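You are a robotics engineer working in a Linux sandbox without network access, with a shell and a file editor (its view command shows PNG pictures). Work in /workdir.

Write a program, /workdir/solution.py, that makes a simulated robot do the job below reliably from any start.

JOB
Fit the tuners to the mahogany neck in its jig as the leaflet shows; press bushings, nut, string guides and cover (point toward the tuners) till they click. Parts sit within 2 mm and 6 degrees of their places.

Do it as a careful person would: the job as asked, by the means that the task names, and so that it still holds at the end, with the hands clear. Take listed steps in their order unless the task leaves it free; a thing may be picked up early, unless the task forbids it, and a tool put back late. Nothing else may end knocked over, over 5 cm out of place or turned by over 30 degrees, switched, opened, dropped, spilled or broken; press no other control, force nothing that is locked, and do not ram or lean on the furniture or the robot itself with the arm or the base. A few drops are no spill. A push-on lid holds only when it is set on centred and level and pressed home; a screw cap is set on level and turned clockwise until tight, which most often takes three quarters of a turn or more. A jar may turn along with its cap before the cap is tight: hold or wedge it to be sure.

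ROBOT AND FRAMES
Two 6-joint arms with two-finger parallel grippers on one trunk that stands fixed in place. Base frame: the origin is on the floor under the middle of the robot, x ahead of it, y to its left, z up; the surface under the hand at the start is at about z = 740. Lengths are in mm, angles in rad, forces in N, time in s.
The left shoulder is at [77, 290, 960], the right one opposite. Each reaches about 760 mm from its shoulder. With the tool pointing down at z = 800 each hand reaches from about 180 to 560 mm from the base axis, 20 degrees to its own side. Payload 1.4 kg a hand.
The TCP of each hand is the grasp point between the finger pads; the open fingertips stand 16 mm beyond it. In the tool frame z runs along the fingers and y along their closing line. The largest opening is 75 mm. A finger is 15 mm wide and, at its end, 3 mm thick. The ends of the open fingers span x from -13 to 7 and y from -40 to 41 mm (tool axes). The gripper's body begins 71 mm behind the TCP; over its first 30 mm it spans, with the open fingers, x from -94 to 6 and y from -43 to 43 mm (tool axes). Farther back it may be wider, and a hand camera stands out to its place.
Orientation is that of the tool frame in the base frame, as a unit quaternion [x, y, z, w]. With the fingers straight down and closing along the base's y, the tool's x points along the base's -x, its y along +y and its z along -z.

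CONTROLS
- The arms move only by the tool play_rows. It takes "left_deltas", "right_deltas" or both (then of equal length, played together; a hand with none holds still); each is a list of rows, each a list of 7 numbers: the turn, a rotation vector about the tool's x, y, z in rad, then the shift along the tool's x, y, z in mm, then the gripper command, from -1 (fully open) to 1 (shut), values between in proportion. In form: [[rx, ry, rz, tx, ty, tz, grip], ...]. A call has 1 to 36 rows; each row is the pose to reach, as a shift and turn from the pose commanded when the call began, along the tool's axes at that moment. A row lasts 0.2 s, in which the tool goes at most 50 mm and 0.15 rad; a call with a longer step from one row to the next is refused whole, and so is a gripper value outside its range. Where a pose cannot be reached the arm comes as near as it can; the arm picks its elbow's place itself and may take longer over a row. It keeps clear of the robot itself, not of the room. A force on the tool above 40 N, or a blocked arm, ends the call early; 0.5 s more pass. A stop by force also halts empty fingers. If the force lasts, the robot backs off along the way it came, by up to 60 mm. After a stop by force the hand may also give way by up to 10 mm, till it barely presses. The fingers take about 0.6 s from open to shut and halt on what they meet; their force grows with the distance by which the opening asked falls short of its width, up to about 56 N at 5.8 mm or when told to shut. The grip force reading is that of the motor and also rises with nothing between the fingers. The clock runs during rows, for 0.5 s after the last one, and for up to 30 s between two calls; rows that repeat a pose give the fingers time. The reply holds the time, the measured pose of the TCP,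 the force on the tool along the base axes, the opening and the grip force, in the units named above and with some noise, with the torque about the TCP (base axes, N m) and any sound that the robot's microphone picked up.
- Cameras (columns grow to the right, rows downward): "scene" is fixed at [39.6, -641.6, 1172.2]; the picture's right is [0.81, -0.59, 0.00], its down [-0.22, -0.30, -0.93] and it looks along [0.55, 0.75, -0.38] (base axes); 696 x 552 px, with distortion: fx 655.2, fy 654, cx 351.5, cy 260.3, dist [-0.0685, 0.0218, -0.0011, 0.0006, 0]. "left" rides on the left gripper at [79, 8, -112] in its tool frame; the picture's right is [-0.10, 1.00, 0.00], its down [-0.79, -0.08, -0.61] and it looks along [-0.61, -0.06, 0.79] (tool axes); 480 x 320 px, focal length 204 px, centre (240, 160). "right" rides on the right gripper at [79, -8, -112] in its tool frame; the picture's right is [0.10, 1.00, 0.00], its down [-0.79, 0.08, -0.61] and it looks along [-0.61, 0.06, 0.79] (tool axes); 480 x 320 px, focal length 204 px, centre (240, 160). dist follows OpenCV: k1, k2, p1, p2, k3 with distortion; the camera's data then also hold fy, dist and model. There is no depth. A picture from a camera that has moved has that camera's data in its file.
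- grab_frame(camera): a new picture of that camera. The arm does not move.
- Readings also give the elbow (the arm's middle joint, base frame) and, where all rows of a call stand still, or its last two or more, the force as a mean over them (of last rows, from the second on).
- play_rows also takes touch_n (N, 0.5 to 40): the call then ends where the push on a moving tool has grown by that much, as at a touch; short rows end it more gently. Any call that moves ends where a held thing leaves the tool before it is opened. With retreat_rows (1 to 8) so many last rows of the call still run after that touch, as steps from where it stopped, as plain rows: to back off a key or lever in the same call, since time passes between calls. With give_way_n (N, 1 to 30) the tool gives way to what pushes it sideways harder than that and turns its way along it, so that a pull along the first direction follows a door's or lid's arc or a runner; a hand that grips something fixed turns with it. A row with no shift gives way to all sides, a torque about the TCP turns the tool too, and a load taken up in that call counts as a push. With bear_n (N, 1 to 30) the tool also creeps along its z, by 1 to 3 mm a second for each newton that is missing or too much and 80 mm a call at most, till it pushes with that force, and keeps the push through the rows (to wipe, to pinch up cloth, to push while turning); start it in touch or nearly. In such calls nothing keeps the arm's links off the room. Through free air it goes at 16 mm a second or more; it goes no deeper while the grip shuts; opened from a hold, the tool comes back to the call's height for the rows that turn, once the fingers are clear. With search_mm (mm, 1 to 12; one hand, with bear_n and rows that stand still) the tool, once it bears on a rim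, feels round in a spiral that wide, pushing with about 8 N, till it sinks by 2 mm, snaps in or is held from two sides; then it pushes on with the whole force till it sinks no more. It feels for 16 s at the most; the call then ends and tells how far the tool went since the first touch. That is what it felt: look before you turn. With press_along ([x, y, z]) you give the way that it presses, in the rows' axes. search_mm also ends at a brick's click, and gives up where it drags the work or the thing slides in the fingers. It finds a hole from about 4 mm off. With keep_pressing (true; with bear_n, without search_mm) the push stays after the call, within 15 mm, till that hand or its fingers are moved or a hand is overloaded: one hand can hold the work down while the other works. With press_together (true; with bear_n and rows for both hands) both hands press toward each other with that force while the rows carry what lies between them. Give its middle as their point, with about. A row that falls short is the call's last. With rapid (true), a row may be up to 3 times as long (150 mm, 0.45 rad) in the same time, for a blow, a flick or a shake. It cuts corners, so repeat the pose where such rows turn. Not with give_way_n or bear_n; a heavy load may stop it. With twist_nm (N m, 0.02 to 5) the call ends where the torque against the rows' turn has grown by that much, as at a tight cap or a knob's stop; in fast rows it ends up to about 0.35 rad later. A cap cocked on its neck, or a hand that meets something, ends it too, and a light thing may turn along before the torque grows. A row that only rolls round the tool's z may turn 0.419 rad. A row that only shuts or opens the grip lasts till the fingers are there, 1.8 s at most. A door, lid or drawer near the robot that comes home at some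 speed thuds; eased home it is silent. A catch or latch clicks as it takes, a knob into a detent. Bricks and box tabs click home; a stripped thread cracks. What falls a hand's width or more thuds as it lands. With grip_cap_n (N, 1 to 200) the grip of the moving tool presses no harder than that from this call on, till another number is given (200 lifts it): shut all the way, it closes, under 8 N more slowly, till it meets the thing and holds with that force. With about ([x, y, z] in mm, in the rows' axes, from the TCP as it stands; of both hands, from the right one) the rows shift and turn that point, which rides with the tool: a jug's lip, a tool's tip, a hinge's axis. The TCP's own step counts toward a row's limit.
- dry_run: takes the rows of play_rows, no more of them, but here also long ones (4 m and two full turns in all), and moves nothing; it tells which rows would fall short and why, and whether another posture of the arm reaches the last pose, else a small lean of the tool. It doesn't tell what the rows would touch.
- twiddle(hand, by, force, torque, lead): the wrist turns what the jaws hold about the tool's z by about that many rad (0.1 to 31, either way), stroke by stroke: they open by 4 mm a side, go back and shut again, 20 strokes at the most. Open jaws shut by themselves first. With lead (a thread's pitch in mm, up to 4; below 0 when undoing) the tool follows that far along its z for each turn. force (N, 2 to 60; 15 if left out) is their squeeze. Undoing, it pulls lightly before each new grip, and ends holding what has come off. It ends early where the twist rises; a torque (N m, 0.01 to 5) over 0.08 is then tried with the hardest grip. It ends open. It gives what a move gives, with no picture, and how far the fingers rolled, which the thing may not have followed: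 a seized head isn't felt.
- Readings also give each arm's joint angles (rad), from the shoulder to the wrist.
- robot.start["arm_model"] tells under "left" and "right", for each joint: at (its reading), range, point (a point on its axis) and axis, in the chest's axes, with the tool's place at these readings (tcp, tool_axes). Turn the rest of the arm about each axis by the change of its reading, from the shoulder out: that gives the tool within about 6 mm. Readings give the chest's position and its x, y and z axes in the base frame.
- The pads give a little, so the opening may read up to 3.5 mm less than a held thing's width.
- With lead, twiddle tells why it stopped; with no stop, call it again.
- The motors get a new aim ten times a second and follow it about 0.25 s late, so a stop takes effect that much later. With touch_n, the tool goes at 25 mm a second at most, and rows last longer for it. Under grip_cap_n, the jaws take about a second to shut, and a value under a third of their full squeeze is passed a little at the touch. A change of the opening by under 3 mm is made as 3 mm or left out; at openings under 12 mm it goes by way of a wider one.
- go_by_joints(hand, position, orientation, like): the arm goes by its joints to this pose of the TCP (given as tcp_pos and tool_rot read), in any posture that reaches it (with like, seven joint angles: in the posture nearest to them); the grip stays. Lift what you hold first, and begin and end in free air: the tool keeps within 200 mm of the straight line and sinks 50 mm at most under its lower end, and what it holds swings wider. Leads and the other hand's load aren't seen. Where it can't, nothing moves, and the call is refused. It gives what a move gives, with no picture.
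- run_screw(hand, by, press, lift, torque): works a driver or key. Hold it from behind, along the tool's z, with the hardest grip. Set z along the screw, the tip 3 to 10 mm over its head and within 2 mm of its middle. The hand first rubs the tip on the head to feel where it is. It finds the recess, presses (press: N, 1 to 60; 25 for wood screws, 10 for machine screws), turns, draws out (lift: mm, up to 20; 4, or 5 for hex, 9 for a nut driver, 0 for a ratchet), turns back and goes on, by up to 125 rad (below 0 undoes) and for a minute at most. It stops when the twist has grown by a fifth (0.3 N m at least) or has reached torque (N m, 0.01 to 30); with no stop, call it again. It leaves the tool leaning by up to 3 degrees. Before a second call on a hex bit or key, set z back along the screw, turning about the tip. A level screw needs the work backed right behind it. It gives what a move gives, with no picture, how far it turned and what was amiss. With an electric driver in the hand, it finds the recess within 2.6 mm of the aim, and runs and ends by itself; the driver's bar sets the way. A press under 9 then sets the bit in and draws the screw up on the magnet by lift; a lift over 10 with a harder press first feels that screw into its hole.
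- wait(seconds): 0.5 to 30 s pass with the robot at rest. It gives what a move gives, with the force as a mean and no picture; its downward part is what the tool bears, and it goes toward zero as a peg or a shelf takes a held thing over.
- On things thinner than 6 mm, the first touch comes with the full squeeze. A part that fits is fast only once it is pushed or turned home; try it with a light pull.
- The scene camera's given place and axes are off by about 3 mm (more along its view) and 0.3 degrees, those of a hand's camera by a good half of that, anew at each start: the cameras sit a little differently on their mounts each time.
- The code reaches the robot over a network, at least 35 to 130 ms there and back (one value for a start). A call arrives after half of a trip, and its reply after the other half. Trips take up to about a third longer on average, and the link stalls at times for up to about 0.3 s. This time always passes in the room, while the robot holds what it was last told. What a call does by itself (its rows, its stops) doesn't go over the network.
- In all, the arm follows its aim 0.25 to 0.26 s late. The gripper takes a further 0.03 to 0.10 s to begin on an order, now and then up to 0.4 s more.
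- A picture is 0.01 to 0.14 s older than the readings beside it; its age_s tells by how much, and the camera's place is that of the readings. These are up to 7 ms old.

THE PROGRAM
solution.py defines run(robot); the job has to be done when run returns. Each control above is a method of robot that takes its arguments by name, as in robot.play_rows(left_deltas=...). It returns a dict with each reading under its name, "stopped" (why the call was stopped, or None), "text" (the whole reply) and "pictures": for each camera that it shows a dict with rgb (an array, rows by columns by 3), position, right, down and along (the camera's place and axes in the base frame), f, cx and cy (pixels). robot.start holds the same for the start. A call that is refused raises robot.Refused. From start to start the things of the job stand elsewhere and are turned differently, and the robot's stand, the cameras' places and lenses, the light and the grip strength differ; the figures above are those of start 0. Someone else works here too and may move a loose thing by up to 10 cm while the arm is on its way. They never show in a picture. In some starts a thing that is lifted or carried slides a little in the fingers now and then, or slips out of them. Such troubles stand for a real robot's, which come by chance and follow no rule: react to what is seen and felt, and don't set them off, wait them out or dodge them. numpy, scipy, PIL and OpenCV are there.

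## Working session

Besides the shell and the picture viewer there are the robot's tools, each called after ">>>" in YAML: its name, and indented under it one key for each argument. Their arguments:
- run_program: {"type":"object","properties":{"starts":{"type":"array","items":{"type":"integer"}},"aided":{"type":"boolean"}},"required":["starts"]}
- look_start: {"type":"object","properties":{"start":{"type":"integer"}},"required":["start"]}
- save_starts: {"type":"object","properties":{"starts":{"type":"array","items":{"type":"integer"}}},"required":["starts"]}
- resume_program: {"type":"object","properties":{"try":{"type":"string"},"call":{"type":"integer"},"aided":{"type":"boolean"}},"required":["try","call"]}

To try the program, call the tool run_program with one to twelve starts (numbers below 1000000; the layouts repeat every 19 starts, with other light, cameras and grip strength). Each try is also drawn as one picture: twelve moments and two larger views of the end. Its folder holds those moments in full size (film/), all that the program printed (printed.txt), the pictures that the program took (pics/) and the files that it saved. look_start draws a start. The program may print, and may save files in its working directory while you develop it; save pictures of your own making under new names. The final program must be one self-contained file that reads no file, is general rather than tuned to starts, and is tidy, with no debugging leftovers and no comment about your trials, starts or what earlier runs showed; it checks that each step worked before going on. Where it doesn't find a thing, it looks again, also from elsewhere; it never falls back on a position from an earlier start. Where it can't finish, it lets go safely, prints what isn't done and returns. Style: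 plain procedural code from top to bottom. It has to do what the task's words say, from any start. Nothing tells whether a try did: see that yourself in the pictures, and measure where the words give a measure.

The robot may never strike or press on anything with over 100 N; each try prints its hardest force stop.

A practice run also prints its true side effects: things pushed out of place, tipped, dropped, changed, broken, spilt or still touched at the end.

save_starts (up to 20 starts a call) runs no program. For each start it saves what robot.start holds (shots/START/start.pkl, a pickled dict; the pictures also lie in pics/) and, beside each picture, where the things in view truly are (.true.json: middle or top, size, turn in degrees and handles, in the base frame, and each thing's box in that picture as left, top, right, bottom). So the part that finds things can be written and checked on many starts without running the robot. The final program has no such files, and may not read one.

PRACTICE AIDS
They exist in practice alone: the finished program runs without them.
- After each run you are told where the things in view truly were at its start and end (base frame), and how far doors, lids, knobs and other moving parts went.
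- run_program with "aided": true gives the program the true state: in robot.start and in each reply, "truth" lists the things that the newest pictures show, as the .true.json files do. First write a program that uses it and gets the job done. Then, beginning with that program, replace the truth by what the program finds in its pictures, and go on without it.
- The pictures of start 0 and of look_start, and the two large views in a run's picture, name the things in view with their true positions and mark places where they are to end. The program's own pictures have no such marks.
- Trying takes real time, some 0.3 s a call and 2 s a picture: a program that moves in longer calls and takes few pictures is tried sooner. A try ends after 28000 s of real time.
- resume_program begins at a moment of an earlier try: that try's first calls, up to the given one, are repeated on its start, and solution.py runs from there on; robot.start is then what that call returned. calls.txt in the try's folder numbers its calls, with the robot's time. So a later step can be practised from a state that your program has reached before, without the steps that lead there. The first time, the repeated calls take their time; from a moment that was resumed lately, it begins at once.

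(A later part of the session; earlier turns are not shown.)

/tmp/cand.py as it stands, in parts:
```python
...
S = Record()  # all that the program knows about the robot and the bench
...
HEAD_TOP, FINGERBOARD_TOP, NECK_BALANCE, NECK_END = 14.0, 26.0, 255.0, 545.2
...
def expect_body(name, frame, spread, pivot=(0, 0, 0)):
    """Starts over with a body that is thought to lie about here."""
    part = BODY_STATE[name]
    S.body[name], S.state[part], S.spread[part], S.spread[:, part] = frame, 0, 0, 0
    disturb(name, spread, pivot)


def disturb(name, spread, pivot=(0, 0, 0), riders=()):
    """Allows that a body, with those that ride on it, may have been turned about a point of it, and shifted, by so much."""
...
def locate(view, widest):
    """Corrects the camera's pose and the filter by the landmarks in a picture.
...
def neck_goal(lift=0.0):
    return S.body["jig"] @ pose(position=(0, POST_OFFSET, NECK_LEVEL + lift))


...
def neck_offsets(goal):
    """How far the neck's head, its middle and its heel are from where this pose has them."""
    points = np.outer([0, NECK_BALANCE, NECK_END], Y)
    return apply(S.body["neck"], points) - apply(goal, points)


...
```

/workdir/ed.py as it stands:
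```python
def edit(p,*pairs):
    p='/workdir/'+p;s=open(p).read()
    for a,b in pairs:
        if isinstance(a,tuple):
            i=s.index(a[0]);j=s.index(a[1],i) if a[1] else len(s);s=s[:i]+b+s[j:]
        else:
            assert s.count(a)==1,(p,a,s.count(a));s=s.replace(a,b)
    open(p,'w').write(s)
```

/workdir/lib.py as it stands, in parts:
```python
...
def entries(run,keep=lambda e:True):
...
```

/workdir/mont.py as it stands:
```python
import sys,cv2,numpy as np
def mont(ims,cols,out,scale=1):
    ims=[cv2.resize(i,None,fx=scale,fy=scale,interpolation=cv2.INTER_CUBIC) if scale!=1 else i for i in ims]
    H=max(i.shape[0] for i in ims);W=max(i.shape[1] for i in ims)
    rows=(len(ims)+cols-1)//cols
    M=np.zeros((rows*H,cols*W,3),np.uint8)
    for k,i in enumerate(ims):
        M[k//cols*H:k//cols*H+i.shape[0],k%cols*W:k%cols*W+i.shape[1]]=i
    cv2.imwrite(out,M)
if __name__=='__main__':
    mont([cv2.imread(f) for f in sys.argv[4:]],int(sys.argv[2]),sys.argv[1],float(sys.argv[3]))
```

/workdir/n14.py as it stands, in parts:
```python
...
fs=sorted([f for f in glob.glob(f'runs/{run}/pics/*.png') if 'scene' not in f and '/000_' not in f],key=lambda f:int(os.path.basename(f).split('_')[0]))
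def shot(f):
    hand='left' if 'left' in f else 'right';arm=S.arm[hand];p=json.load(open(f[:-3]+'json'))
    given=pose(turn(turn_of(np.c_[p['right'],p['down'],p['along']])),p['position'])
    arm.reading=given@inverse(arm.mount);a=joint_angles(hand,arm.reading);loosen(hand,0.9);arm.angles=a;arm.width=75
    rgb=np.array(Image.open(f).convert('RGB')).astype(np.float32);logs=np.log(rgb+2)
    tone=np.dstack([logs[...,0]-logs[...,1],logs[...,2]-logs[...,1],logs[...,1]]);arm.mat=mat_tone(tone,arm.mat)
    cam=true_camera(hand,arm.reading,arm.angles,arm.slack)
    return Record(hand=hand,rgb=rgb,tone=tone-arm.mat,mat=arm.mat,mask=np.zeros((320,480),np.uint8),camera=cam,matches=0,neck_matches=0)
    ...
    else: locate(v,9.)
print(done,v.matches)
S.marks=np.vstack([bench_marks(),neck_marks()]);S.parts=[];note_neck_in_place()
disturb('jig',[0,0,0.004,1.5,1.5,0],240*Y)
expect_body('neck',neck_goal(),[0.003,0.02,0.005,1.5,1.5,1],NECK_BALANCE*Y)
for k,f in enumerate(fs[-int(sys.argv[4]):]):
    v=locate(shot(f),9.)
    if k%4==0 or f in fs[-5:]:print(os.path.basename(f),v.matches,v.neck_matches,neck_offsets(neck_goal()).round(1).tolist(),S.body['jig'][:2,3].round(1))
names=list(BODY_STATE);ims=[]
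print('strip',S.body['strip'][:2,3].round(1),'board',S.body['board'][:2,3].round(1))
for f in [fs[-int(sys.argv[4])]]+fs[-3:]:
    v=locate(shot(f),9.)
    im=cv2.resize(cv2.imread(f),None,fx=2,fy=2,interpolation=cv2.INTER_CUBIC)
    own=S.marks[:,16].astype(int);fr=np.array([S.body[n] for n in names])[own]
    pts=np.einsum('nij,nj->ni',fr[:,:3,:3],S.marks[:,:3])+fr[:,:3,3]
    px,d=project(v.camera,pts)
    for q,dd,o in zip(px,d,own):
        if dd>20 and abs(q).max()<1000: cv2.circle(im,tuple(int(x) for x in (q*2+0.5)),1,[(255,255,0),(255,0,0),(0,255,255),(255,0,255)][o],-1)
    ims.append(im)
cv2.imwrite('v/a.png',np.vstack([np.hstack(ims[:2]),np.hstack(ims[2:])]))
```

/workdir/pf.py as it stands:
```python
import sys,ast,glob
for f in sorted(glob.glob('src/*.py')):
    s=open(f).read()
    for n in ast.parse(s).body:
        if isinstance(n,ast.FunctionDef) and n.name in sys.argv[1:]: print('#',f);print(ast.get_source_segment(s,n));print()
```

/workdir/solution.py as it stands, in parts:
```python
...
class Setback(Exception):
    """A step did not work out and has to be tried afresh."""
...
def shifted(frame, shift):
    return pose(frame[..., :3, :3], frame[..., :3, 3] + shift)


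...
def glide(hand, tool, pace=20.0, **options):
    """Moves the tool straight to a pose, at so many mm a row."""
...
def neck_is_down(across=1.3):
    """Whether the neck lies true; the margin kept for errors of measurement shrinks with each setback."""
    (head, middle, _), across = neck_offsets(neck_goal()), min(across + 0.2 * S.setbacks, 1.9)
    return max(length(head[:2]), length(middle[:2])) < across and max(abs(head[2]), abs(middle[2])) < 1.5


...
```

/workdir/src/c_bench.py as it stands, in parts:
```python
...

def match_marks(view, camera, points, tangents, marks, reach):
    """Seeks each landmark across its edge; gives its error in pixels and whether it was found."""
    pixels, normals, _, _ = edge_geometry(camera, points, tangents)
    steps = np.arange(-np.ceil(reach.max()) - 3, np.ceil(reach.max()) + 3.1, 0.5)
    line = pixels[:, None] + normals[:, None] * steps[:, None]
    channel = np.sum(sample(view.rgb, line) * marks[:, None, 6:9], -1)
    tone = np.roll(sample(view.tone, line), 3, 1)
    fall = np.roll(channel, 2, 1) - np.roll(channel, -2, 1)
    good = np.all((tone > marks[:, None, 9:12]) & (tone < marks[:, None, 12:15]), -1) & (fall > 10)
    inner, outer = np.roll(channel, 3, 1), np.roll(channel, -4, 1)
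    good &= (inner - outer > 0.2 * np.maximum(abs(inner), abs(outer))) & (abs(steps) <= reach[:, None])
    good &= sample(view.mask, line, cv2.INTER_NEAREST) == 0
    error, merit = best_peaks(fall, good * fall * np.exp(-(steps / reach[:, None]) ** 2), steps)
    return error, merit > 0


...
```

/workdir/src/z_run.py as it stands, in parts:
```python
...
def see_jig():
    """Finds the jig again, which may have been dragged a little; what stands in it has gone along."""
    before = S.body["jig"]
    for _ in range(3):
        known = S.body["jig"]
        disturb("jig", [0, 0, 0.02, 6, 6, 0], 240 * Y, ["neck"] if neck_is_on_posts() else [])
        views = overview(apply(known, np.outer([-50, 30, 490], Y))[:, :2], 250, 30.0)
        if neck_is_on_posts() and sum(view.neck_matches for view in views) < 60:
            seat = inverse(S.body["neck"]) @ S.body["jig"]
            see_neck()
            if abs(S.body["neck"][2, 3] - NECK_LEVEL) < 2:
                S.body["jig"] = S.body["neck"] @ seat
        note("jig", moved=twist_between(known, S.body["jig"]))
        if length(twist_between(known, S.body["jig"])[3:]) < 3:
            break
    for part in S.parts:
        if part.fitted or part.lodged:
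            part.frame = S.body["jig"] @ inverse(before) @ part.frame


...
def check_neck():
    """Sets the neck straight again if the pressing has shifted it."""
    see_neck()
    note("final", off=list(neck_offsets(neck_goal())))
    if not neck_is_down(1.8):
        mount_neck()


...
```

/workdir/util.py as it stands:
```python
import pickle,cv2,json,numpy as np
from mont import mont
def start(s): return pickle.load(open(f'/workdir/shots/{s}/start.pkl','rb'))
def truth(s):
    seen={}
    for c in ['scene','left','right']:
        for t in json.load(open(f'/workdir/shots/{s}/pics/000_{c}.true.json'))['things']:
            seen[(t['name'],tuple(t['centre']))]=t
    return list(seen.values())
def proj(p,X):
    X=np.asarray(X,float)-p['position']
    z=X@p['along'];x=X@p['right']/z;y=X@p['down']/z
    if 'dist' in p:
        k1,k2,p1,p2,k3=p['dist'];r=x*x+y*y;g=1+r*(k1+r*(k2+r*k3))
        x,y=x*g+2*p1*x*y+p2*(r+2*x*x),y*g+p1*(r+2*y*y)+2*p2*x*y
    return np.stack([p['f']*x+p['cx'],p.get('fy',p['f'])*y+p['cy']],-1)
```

View /workdir/v/a.png

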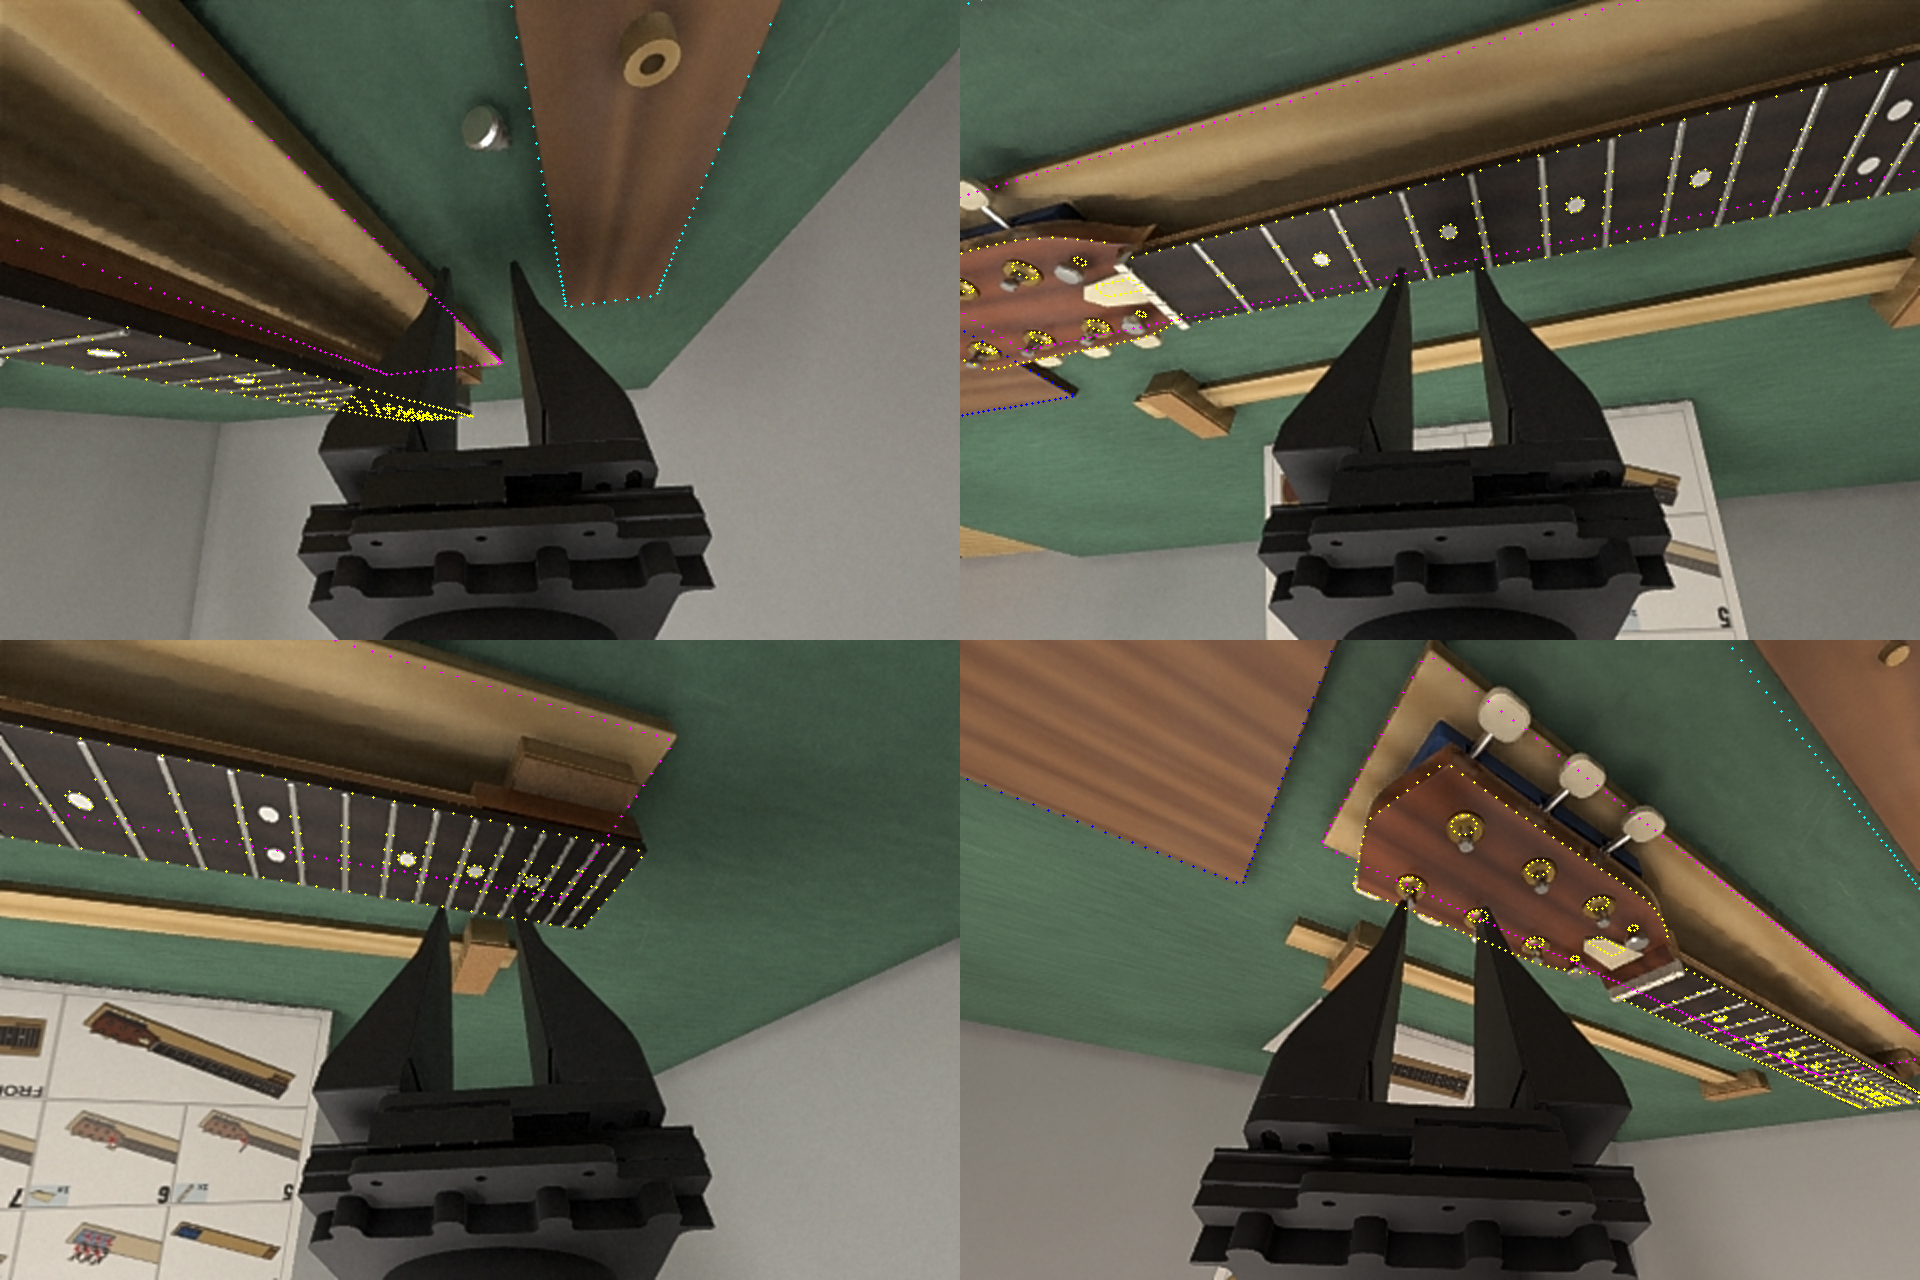

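```bash
cd /workdir && grep -n 'disturb(' src/*.py | cut -c1-170; python - <<'E'
from lib import *
import glob
for r in sorted(glob.glob('runs/08[06]_start*')+glob.glob('runs/092_start*')):
    run=r.split('/')[1]
    es=[(e['call'],e['body']['strip'][:2,3].round(1).tolist(),e['body']['jig'][:2,3].round(1).tolist(),[t['centre'][:2] for t in e.get('truth') or [] if 'fittings' in t['name']]) for e in entries(run,lambda e:e['what'] in('survey','final'))]
    print(run,int(run.split('start')[1])%19,es)
E
sed -i "s/^print(done,v.matches)/print(done,v.matches,S.body['strip'][:2,3].round(1),np.sqrt(np.diag(S.spread)[68:74]).round(2))/" n14.py; python n14.py 106_start1013 492.5 -17 24 | head -1
```

```text
src/c_bench.py:75:    disturb(name, spread, pivot)
src/c_bench.py:78:def disturb(name, spread, pivot=(0, 0, 0), riders=()):
src/i_job.py:27:        disturb("jig", [0, 0, 0.0005, 0.2, 0.2, 0], 240 * Y)
src/j_neck.py:73:    disturb("neck", [0.1, 0.5, 0.1, 50, 50, 50], NECK_CORE)
src/j_neck.py:104:        disturb("neck", [0.003, 0.02, 0.005, 1.5, 1.5, 1], NECK_BALANCE * Y)
src/j_neck.py:105:        disturb("jig", [0, 0, 0.001, 0.4, 0.4, 0], 240 * Y)
src/j_neck.py:126:    disturb("neck", [0.02, 0.005 * doubt**2, 0.002 * doubt, 0.4 * doubt, 2.5, 0.4 * doubt], NECK_BALANCE * Y)
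src/j_neck.py:143:    disturb("neck", [0.001, 0.005, 0.001, 1, 1, 0.3], NECK_BALANCE * Y)
src/k_fit.py:64:        disturb(name, [0, 0, 0.001, 0.4, 0.4, 0], 240 * Y)
src/z_run.py:35:        disturb("jig", [0, 0, 0.02, 6, 6, 0], 240 * Y, ["neck"] if neck_is_on_posts() else [])
080_start103 8 [(83, [-133.8, 192.0], [0.0, -0.0], [])]
080_start106 11 [(87, [-128.6, 190.0], [0.0, -0.0], [[414.0, 222.0]]), (2425, [-128.7, 190.0], [1.0, 0.0], [])]
080_start108 13 [(84, [-130.1, 188.1], [0.0, -0.0], []), (1781, [-130.1, 187.9], [-0.3, 0.3], [])]
080_start109 14 [(84, [-130.0, 188.2], [0.0, -0.0], []), (2049, [-130.1, 188.0], [1.4, 0.0], [])]
080_start111 16 [(88, [-130.2, 187.9], [0.0, -0.0], []), (2299, [-130.2, 188.0], [-0.2, 0.1], [])]
080_start118 4 [(84, [-138.7, 197.5], [0.0, -0.0], []), (1590, [-138.6, 197.6], [0.3, 0.1], [])]
080_start136 3 [(84, [-130.0, 187.9], [-0.0, 0.0], []), (1925, [-129.9, 188.0], [-0.6, 0.2], [])]
080_start139 6 [(200, [-129.9, 188.1], [0.0, -0.0], []), (2635, [-130.0, 188.2], [0.5, 0.1], [])]
080_start59 2 [(86, [-130.1, 187.9], [0.0, -0.0], [])]
086_start114 0 [(85, [-130.1, 187.8], [0.0, 0.0], []), (1746, [-130.2, 187.7], [1.6, 0.0], [])]
086_start115 1 [(83, [-130.1, 187.9], [0.0, -0.0], []), (1907, [-130.0, 187.8], [0.1, -0.1], [])]
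{'right', 'left'} 220 [-130.3  187.8] [0.   0.   0.   0.07 0.15 0.01]Traceback (most recent call last):
  File "<stdin>", line 5, in <module>
  File "/workdir/lib.py", line 108, in entries
    f=open(d+'/notes.pkls','rb');S.shapes=getattr(S,'shapes',None) or part_shapes()
FileNotFoundError: [Errno 2] No such file or directory: '/workdir/runs/086_start119/notes.pkls'
```

```bash
cd /workdir && python - <<'E'
s=open('n14.py').read()
s=s[:s.index("disturb('jig',[0,0,0.004")]+'''
expect_body('neck',neck_goal(),[0.003,0.02,0.005,1.5,1.5,1],NECK_BALANCE*Y)
import copy
base=S.state.copy(),S.spread.copy(),dict(S.body)
N=int(sys.argv[4]);pre=[shot(f) for f in fs[-N:-N+1]]
def loose(a):
    for name in('strip','board'): disturb(name,[0,0,0.003*a,a,a,0])
for mode in ('none','each0.3','each1','final2.5','final4','both'):
    S.state,S.spread,S.body=base[0].copy(),base[1].copy(),dict(base[2])
    disturb('jig',[0,0,0.004,1.5,1.5,0],240*Y)
    for k,f in enumerate(fs[-N:]):
        if k==N-4:
            disturb("neck", [0.003, 0.02, 0.005, 1.5, 1.5, 1], NECK_BALANCE * Y);disturb("jig", [0, 0, 0.001, 0.4, 0.4, 0], 240 * Y)
            if mode.startswith('final'): loose(float(mode[5:]))
            if mode=='both': loose(2.5)
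        if mode.startswith('each') and k%8==0: loose(float(mode[4:]))
        if mode=='both' and k%8==0: loose(2.5)
        v=locate(shot(f),9.)
    print(mode,v.matches,v.neck_matches,neck_offsets(neck_goal()).round(1)[:,:2].tolist(),'jig',S.body['jig'][:2,3].round(1),'strip',S.body['strip'][:2,3].round(1))
'''
open('n16.py','w').write(s)
E
(python n16.py 106_start1013 492.5 -17 40 > o1.txt &  python n16.py 106_start1017 443 -17 40 > o2.txt; wait); cat o1.txt o2.txt; sed -n 15,40p src/i_job.py; sed -n 55,70p src/k_fit.py
```

```text
{'left', 'right'} 220 [-130.3  187.8] [0.   0.   0.   0.07 0.15 0.01]
none 232 95 [[0.8, -0.7], [1.4, -0.7], [2.2, -0.7]] jig [ 0.3 -0. ] strip [-130.3  187.9]
each0.3 263 97 [[0.7, -0.6], [1.4, -0.6], [2.2, -0.6]] jig [ 0.7 -0.3] strip [-135.6  188.3]
each1 263 97 [[0.7, -0.6], [1.4, -0.6], [2.2, -0.6]] jig [ 0.5 -0.3] strip [-135.9  188.2]
final2.5 259 95 [[0.8, -0.6], [1.5, -0.6], [2.2, -0.6]] jig [ 0.4 -0.2] strip [-135.9  187.9]
final4 258 94 [[0.9, -0.6], [1.5, -0.6], [2.2, -0.6]] jig [ 0.3 -0.2] strip [-136.   187.9]
both 261 95 [[0.8, -0.6], [1.4, -0.6], [2.2, -0.6]] jig [ 0.3 -0.3] strip [-136.1  187.7]
{'right', 'left'} 207 [-130.3  188. ] [0.   0.   0.   0.07 0.15 0.01]
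none 280 77 [[0.5, -0.8], [1.0, -0.8], [1.7, -0.8]] jig [ 1.3 -0.1] strip [-130.3  188.1]
each0.3 284 76 [[0.6, -0.4], [1.1, -0.4], [1.7, -0.4]] jig [ 0.6 -0.6] strip [-131.8  188.3]
each1 288 79 [[0.5, -0.3], [1.1, -0.3], [1.7, -0.3]] jig [ 0.5 -0.8] strip [-132.   188.1]
final2.5 286 78 [[0.5, -0.5], [1.1, -0.5], [1.7, -0.5]] jig [ 0.6 -0.3] strip [-131.6  188.7]
final4 283 75 [[0.5, -0.5], [1.1, -0.5], [1.7, -0.5]] jig [ 0.6 -0.3] strip [-131.6  188.8]
both 283 76 [[0.5, -0.4], [1.1, -0.4], [1.8, -0.4]] jig [ 0.3 -0.7] strip [-132.2  188.1]
    return next((part for part in S.parts if part.fitted and part.kind == kind and length(part.frame[:3, 3] - goal[:3, 3]) < 12), None)


def seat_tuner(x, y):
    part = found_in_place(*tuner_place(x, y), POCKET_DEPTH)
    if part is None:
        hand = fetch(*tuner_place(x, y))
        hold_over(hand, tuner_place(x, y)[1][None], POCKET_DEPTH + 7)
        goal = tuner_place(x, y)[1]
        lower_into(hand, goal, POCKET_DEPTH, 0)
        bring(hand, goal, 1.5, 0.7, 1)
        part = let_go(hand)
        disturb("jig", [0, 0, 0.0005, 0.2, 0.2, 0], 240 * Y)
    if not confirm(part, tuner_place(x, y)[1], POCKET_DEPTH, *TUNER_LIMITS):
        raise Setback(f"the {part.kind} doesn't sit in its place")


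def seat_tuners():
    """Fills the nest, the far row first, and then looks whether all six tuners are still in place."""
    for x, y in sorted(POSTS, key=lambda post: -post[0]):
        if not part_at(*tuner_place(x, y)):
            accomplish("a tuner", seat_tuner, x, y)
            checkpoint("a tuner")
    map_obstacles()
    views = close_views(S.body["jig"][:3, 3] + 775 * Z, 50, 3)
    for x, y in POSTS:
    press(hand, edge, FORCES)
    glide(hand, shifted(tool, 22 * Z), 6)
    set_fingers(hand, 25)
    jolt()


def jolt():
    """Allows that a press has shifted the neck and the jig a little."""
    for name in ("neck", "jig"):
        disturb(name, [0, 0, 0.001, 0.4, 0.4, 0], 240 * Y)


def slide_into_slot(hand, goal):
    """Lands the held nut on the ridge, slides it against the end of the fingerboard and presses, until it clicks or has sunk in."""
    along = S.body["neck"][:3, 1]
    for tap in range(12):
```

```bash
cd /workdir && for f in runs/*/log.txt; do awk -v f=$f '/final/{c++; if(c==1) first=$0; seen=1} seen&&/carried/{n++} END{if(n>0) print f, c, n, substr(first,1,150)}' $f; done; python pf.py pick drag map_obstacles map_ground ground_blocks grasp_neck leave_neck; for r in runs/091* runs/099* runs/106*; do echo $r $(tail -400 $r/calls.txt | awk '{print $4}' | tail -60 | grep -c grab); done
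```

```text
runs/051_start0/log.txt 2 9 2261 final off=[-0.4  2.4 -0. ],[-0.1  2.4  0.5],[0.3 2.4 1. ]
runs/069_start14/log.txt 1 5 2464 final off=[-0.3 -0.5  0.3],[ 1.9 -0.5  0.4],[ 4.3 -0.5  0.7]
runs/069_start18/log.txt 1 4 2190 final off=[ 0.3 -0.1  0. ],[ 2.  -0.1  0.6],[ 3.8 -0.1  1.2]
# src/d_parts.py
def ground_blocks():
    """What parts may rest on, as (outline of the top, backdrop of top and sides), from low to high."""
    blocks = [(np.array(rectangle(x, y, 250, 900, TABLE)), TABLE, "any", "any") for x, y in OFF_THE_MAT]
    for name, top, side in (("strip", "wood", "dim"), ("board", "wood", "dim"), ("jig", "jig", "dim"),
                            ("nest", "nest", "nest"), ("cork", "dim", "dim")):
        body, *slab = SLABS[name]
        frame = S.body[body]
        blocks.append((apply(frame, np.array(rectangle(*slab))), 754 if slab[-1] > 754 else TABLE, top, side))
        if name == "strip":
            blocks += [(apply(frame, circle(*peg, 8)), 749, "jig", "dim") for peg in PEGS]
    head = [(k * x, y, HEAD_TOP) for k in (1, -1) for x, y in HEAD_SIDE] + [(k * 22, NUT_EDGE, HEAD_TOP) for k in (1, -1)]
    shank = [(k * neck_half_width(y), y, FINGERBOARD_TOP) for k in (1, -1) for y in (NUT_EDGE, NECK_END)]
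    if S.cradle is not None:
        blocks += [(apply(S.cradle, np.array(rectangle(*slab))), TABLE, top, "dim") for *slab, top in CRADLE]
    if S.neck_known:
        neck = S.body["neck"]
        tops = ((head, "mahogany"), (rectangle(0, 103.5, 21.5, 2.6, 20.5), "dim"), (rectangle(0, 98.7, 21.5, 2.2, 23.2), "dim"),
                (shank, "any"), (rectangle(0, 121, 21.5, 15, FINGERBOARD_TOP), "dim"))
        blocks += [(apply(neck, np.array(outline)), neck[2, 3] + 13 * (name == "dim"), name, "dim" if name == "dim" else "any") for outline, name in tops]
    return blocks

# src/d_parts.py
def map_ground():
    S.ground = np.full(MAP_SIZE, TABLE, np.float32)
    for outline, _, _, _ in ground_blocks():
        fill(S.ground, (outline[:, :2] - MAP_CORNER)[:, ::-1], float(outline[:, 2].mean()))
    S.footing = cv2.erode(S.ground, np.ones((3, 3)))

# src/g_plan.py
def map_obstacles(*ignored):
    """Heights of the bench and of all parts but these, widened a little and a lot."""
    map_ground()
    heights = S.ground.copy()
    for part in S.parts:
        if part not in ignored:
            points = apply(part.frame, S.shapes[part.kind].skin[:, :3])
            cells = np.clip((points[:, :2] - MAP_CORNER + 0.5).astype(int), 0, np.subtract(MAP_SIZE, 1))
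            np.maximum.at(heights, tuple(cells.T), points[:, 2])
    x, y = np.arange(MAP_SIZE[0]) + MAP_CORNER[0], np.arange(MAP_SIZE[1]) + MAP_CORNER[1]
    leaflet = TABLE + np.outer(np.clip(2.4 * (x - 205), 0, 300), y > -105)
    heights = np.maximum(heights, leaflet).astype(np.float32)
    S.obstacles = [cv2.dilate(heights, cv2.getStructuringElement(cv2.MORPH_ELLIPSE, (size, size))) for size in (3, 7, 13)]

# src/h_handle.py
def drag(part, attempt):
    """Bears lightly on a part that the fingers can't get round, and drags it into the open; tells whether an arm got there."""
    run_up = 7 * (attempt % 2)
    for _ in range(8):
        cost, hand, tool, tip, way = plan_drag(part, run_up, 8 + 4 * attempt)
        if cost < np.inf and set_fingers(hand, 0) and can_reach(hand, [shifted(tool, shift) for shift in (20 * Z, -8 * Z, way - 8 * Z)]):
            break
    else:
        return False
    note("drag", cost=cost, hand=hand, way=way, part=part)
    travel(hand, shifted(tool, 20 * Z))
    look(hand)
    for height in (10, 4, 0):
        settle(hand, shifted(tool, height * Z), 1.2, 1.2, 3, tip)
    bear(hand, -3.0)
    glide(hand, shifted(tool_pose(hand), way + (4 + run_up / 2) * unit(way)), 3)
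    bear(hand, 0.0)
    glide(hand, shifted(tool, way + 25 * Z), 8)
    set_fingers(hand, 25)
    part.frame, part.failed = shifted(part.frame, way - 3 * unit(way)), []
    return True

# src/h_handle.py
def pick(part, move, goal):
    hand, arm = move.hand, S.arm[move.hand]
    tool = part.frame @ move.grip
    perched, part.lodged = neck_is_on_posts() and middle_of(part)[2] > NECK_LEVEL, False
    way, height = approach_of(tool), 28 if part.kind.endswith("tuner") or perched else 17
    ahead = np.clip(32 - 1.8 * shelf_gap(middle_of(part), (tool @ arm.mount)[:3, 3]), 0, 55)  # so as to see past the shelf
    lookout = shifted(tool, height * way + ahead * (X + 0.4 * Z))
    travel(hand, shifted(lookout, 4 * way))
    settle(hand, lookout, 2.5, 3, 2, pace=6)
    view = look(hand)
    seen = refit(part.kind, [view], part.frame, np.diag([0.01, 0.01, 0.02, 1, 1, 0.1]), star([0, 0, 0, 2, 2, 0]))
    note("before", view=view, part=seen, change=twist_between(part.frame, seen.frame))
    if not is_there(seen):
        raise Setback(f"the {part.kind} isn't where it was")
    tool = seen.frame @ move.grip
    if ahead > 5:
        glide(hand, shifted(tool, height * way), 5)
    settle(hand, shifted(tool, (height - 7) * way), 1.5, 3, 3, pace=5)
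    if not reach_round(hand, tool, 0.1 if perched else 0.25):
        glide(hand, shifted(tool, height * way), 5)
        raise Setback(f"the fingers don't get round the {part.kind}")
    set_fingers(hand, 0)
    reached = tool_pose(hand)
    note("shut", miss=twist_between(tool, reached), width=arm.width)
    frame = squeezed(part.kind, inverse(reached) @ seen.frame, move.grip)
    arm.held = Record(kind=part.kind, frame=frame, width=move.width, source=reached, goal=goal)
    check_grip(hand)
    S.parts.remove(part)
    if perched and lifts_neck(hand):
        glide(hand, reached, 3)
        let_go(hand)
        raise Setback(f"the neck comes along with the {part.kind}")
    glide(hand, shifted(reached, 25 * way), 8)

# src/j_neck.py
def leave_neck():
    S.arm["left"].held = None
    set_fingers("left", NECK_OPENING)
    tool = tool_pose("left")
    glide("left", shifted(tool, -45 * tool[:3, 2]), 8)

# src/j_neck.py
def grasp_neck(goal):
    arm = S.arm["left"]
    reach_round_neck(neck_grip(S.body["neck"], goal))
    set_fingers("left", 0)
    arm.held = Record(kind="neck", frame=inverse(tool_pose("left")) @ S.body["neck"], width=48)
    check_grip("left")
    see_carried_neck(["left"], 3)
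    bear("left", NECK_WEIGHT)
    see_carried_neck(["left"], 2)

runs/091_start1000 7
runs/091_start1001 7
runs/091_start1002 6
runs/091_start1003 7
runs/091_start1004 6
runs/091_start1005 7
runs/099_start1006 7
runs/099_start1007 6
runs/099_start1008 7
runs/099_start1009 7
runs/099_start1010 7
runs/099_start1011 7
runs/099_start1012 6
runs/106_start1013 7
runs/106_start1014 5
runs/106_start1015 7
runs/106_start1016 7
runs/106_start1017 7
runs/106_start1018 7
runs/106_start1019 6
```

```bash
cd /workdir && for r in 069_start14 069_start18 051_start0; do awk '/final/{s=1} s' runs/$r/log.txt | grep -E " (neck|final|setback) " | cut -c1-120; done; grep -v -E "s (play_rows|grab_frame|dry_run|wait|go_by_joints)$" runs/106_start1015/calls.txt | head; python - <<'E'
from ed import edit
edit('src/c_bench.py',("def match_marks(",'''def doubt_boards(shift):
    """Allows that the loose boards under the parts have been pushed by about so much."""
    for name in ("strip", "board"):
        disturb(name, [0, 0, 0.003 * shift, shift, shift, 0])


def match_marks('''))
edit('src/h_handle.py',('''        raise Setback(f"the neck comes along with the {part.kind}")
    glide(hand, shifted(reached, 25 * way), 8)
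''','''        raise Setback(f"the neck comes along with the {part.kind}")
    glide(hand, shifted(reached, 25 * way), 8)
    doubt_boards(0.6)
'''))
edit('src/z_run.py',('''    before = S.body["jig"]
    for _ in range(3):''','''    before = S.body["jig"]
    doubt_boards(2.0)
    for _ in range(3):'''),("neck_is_down(1.8)","neck_is_down(1.65)"))
E
python build.py; diff cand_106.py solution.py; python pf.py close_views inspect view_of | head -70
```

```text
2464 final off=[-0.3 -0.5  0.3],[ 1.9 -0.5  0.4],[ 4.3 -0.5  0.7]
2485 neck views=m214/47,m108/50,m231/168,m178/149 off=[-0.4 -0.5  0.3],[ 1.8 -0.5  0.4],[ 4.4 -0.5  0.6] neck=[  0.    0
2531 neck views=m210/48,m89/44,m223/157,m176/145 off=[-0.8  0.1  0.3],[-0.3  0.1  0.5],[0.3 0.1 0.8] neck=[  0.1   0.5  
2190 final off=[ 0.3 -0.1  0. ],[ 2.  -0.1  0.6],[ 3.8 -0.1  1.2]
2211 neck views=m286/94,m133/47,m229/162,m173/153 off=[ 0.2 -0.3  0.3],[ 1.9 -0.2  0.8],[ 3.7 -0.2  1.3] neck=[  0.1   0
2255 neck views=m277/88,m108/37,m242/148,m169/149 off=[ 0.2 -0.6  0.3],[ 0.9 -0.6  0.5],[ 1.6 -0.6  0.7] neck=[  0.    0
2261 final off=[-0.4  2.4 -0. ],[-0.1  2.4  0.5],[0.3 2.4 1. ]
2283 neck views=m255/71,m129/47,m226/163,m143/118 off=[-0.5  2.3 -0. ],[0.1 2.3 0. ],[0.7 2.3 0.1] neck=[  0.    0.3  -0
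2341 neck views=m255/69,m114/42,m234/163,m159/134 off=[0.2 1.2 0. ],[1.  1.2 0.1],[1.9 1.2 0.1] neck=[  0.   -0.   -0.2 
2341 setback trouble=the neck doesn't lie true
2362 neck views=m110/41,m228/166,m150/127,m262/78 off=[-0.3  1.3  0.3],[0.7 1.3 0.6],[1.9 1.3 0.9] neck=[  0.1   0.3  -0
2362 final off=[-0.3  1.3  0.3],[0.7 1.3 0.6],[1.9 1.3 0.9]
unused top: set()
undefined: set()
3003 lines
472a473,478
> def doubt_boards(shift):
>     """Allows that the loose boards under the parts have been pushed by about so much."""
>     for name in ("strip", "board"):
>         disturb(name, [0, 0, 0.003 * shift, shift, shift, 0])
> 
> 
2207a2214
>     doubt_boards(0.6)
2918a2926
>     doubt_boards(2.0)
2959c2967
<     if not neck_is_down(1.8):
---
>     if not neck_is_down(1.65):
# src/f_survey.py
def view_of(hand, target, distance, **options):
    tool, cost = viewpoint(hand, np.array(target, float), distance, **options)
    if np.isinf(cost):
        raise Setback(f"the {hand} camera can't get there")
    travel(hand, tool, np.inf)
    return look(hand)

# src/h_handle.py
def close_views(spot, radius, count=2, earlier=()):
    """Looks at a spot from near by, each time from another side; gives these views along with the earlier ones."""
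    def likeness(sight):
        return 3 * np.exp(-(length(sights - sight) / 0.55) ** 2)

    choices = np.array([(yaw, pitch, roll, distance) for yaw in range(-160, 161, 20) for pitch in (-40, -25, -10, 8, 22, 34, 46)
                        for roll in (0, -40, 40) for distance in (115, 135, 160, 190, 230) if distance > 3.5 * radius])
    yaws, pitches, rolls, distances = choices.T * [[DEG], [DEG], [DEG], [1]]
    rotations = np.array([pointing_down(*angles) for angles in zip(yaws, pitches, rolls)])
    sights = rotations @ [-np.sin(0.24), 0, np.cos(0.24)]
    line = spot - sights[:, None] * np.arange(12, 90, 3.0)[:, None]
    common = (4 * np.any(ground_at(line) > line[..., 2] - 3, 1) + np.clip((radius + 14 - shelf_gap(spot, spot - 999 * sights)) / 2, 0, 20)
              + distances / 50 + 2 * abs(pitches - 0.4) + 3 * abs(rolls) + 10 * np.maximum(sights[:, 2] + 0.65, 0))
    common += sum(likeness(unit(spot - view.camera[:3, 3])) for view in earlier)
    tools, costs = {}, {}
    for hand in HANDS:
        tools[hand] = pose(rotations, spot - sights * distances[:, None] - rotations @ S.arm[hand].mount[:3, 3])
        costs[hand] = common + 0.4 * reach_cost(hand, tools[hand])
        chosen, width = costs[hand] < np.inf, S.arm[hand].width
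        near = tools[hand][chosen]
        costs[hand][chosen] += (body_cost(hand, near, width, 10) + clash_cost(shifted(near, -14 * Z), width)
                                + 3 * np.exp(-landmarks_in(near @ S.arm[hand].mount) / 10))
    views = []
    for _ in range(count + 3):
        hand = min(HANDS, key=lambda each: costs[each].min() - 1.0 * (each == S.active))
        k = costs[hand].argmin()
        if len(views) == count or costs[hand][k] == np.inf:
            break
        for each in HANDS:
            costs[each] += likeness(sights[k])
        costs[hand][k] = np.inf
        if can_reach(hand, [tools[hand][k]]):
            travel(hand, tools[hand][k], np.inf)
            views.append(look(hand))
    if not views:
        raise Setback("no camera gets near")
    return [*earlier, *views]

# src/h_handle.py
def inspect(part):
    """Replaces a loose part by what close views show there; gives the nearest such part, or None."""
    map_obstacles()
    model, spot = S.shapes[part.kind], middle_of(part)
    part.tries += 1
    area = [(spot[k] - model.radius - 10, spot[k] + model.radius + 10) for k in (0, 1)]
    views = []
    for _ in range(1 if is_doubtful(part) and part.tries == 1 else 2):
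        views = close_views(apply(part.frame, model.hull).mean(0), model.radius, 2, views)
        S.parts = [each for each in S.parts if each is not part and not (is_doubtful(each) and lies_within(each, area))]
        found = [each for each in find_parts(views, area, S.parts) if each.colour + 4 * each.edges > 1.5 - 0.06 * S.setbacks]
        if any(each.kind == "guide" or not is_doubtful(each) for each in found):
            break
    S.parts += found
    note("inspect", views=views, part=part, found=found)
    seen = min(found, key=lambda each: length(middle_of(each) - spot) + 15 * (each.kind != part.kind), default=None)
    if seen:
        seen.tries, seen.failed = part.tries, part.failed
        if seen.kind == "nut":
            find_nut_top(seen, views)
        if not S.shapes[seen.kind].spins:
            seen.frame = upright_spin(seen.frame)
```

```bash
cd /workdir && cp solution.py cand_108.py && rm -rf src_bak_108 && cp -r src src_bak_108
```

```text
(no output)
```

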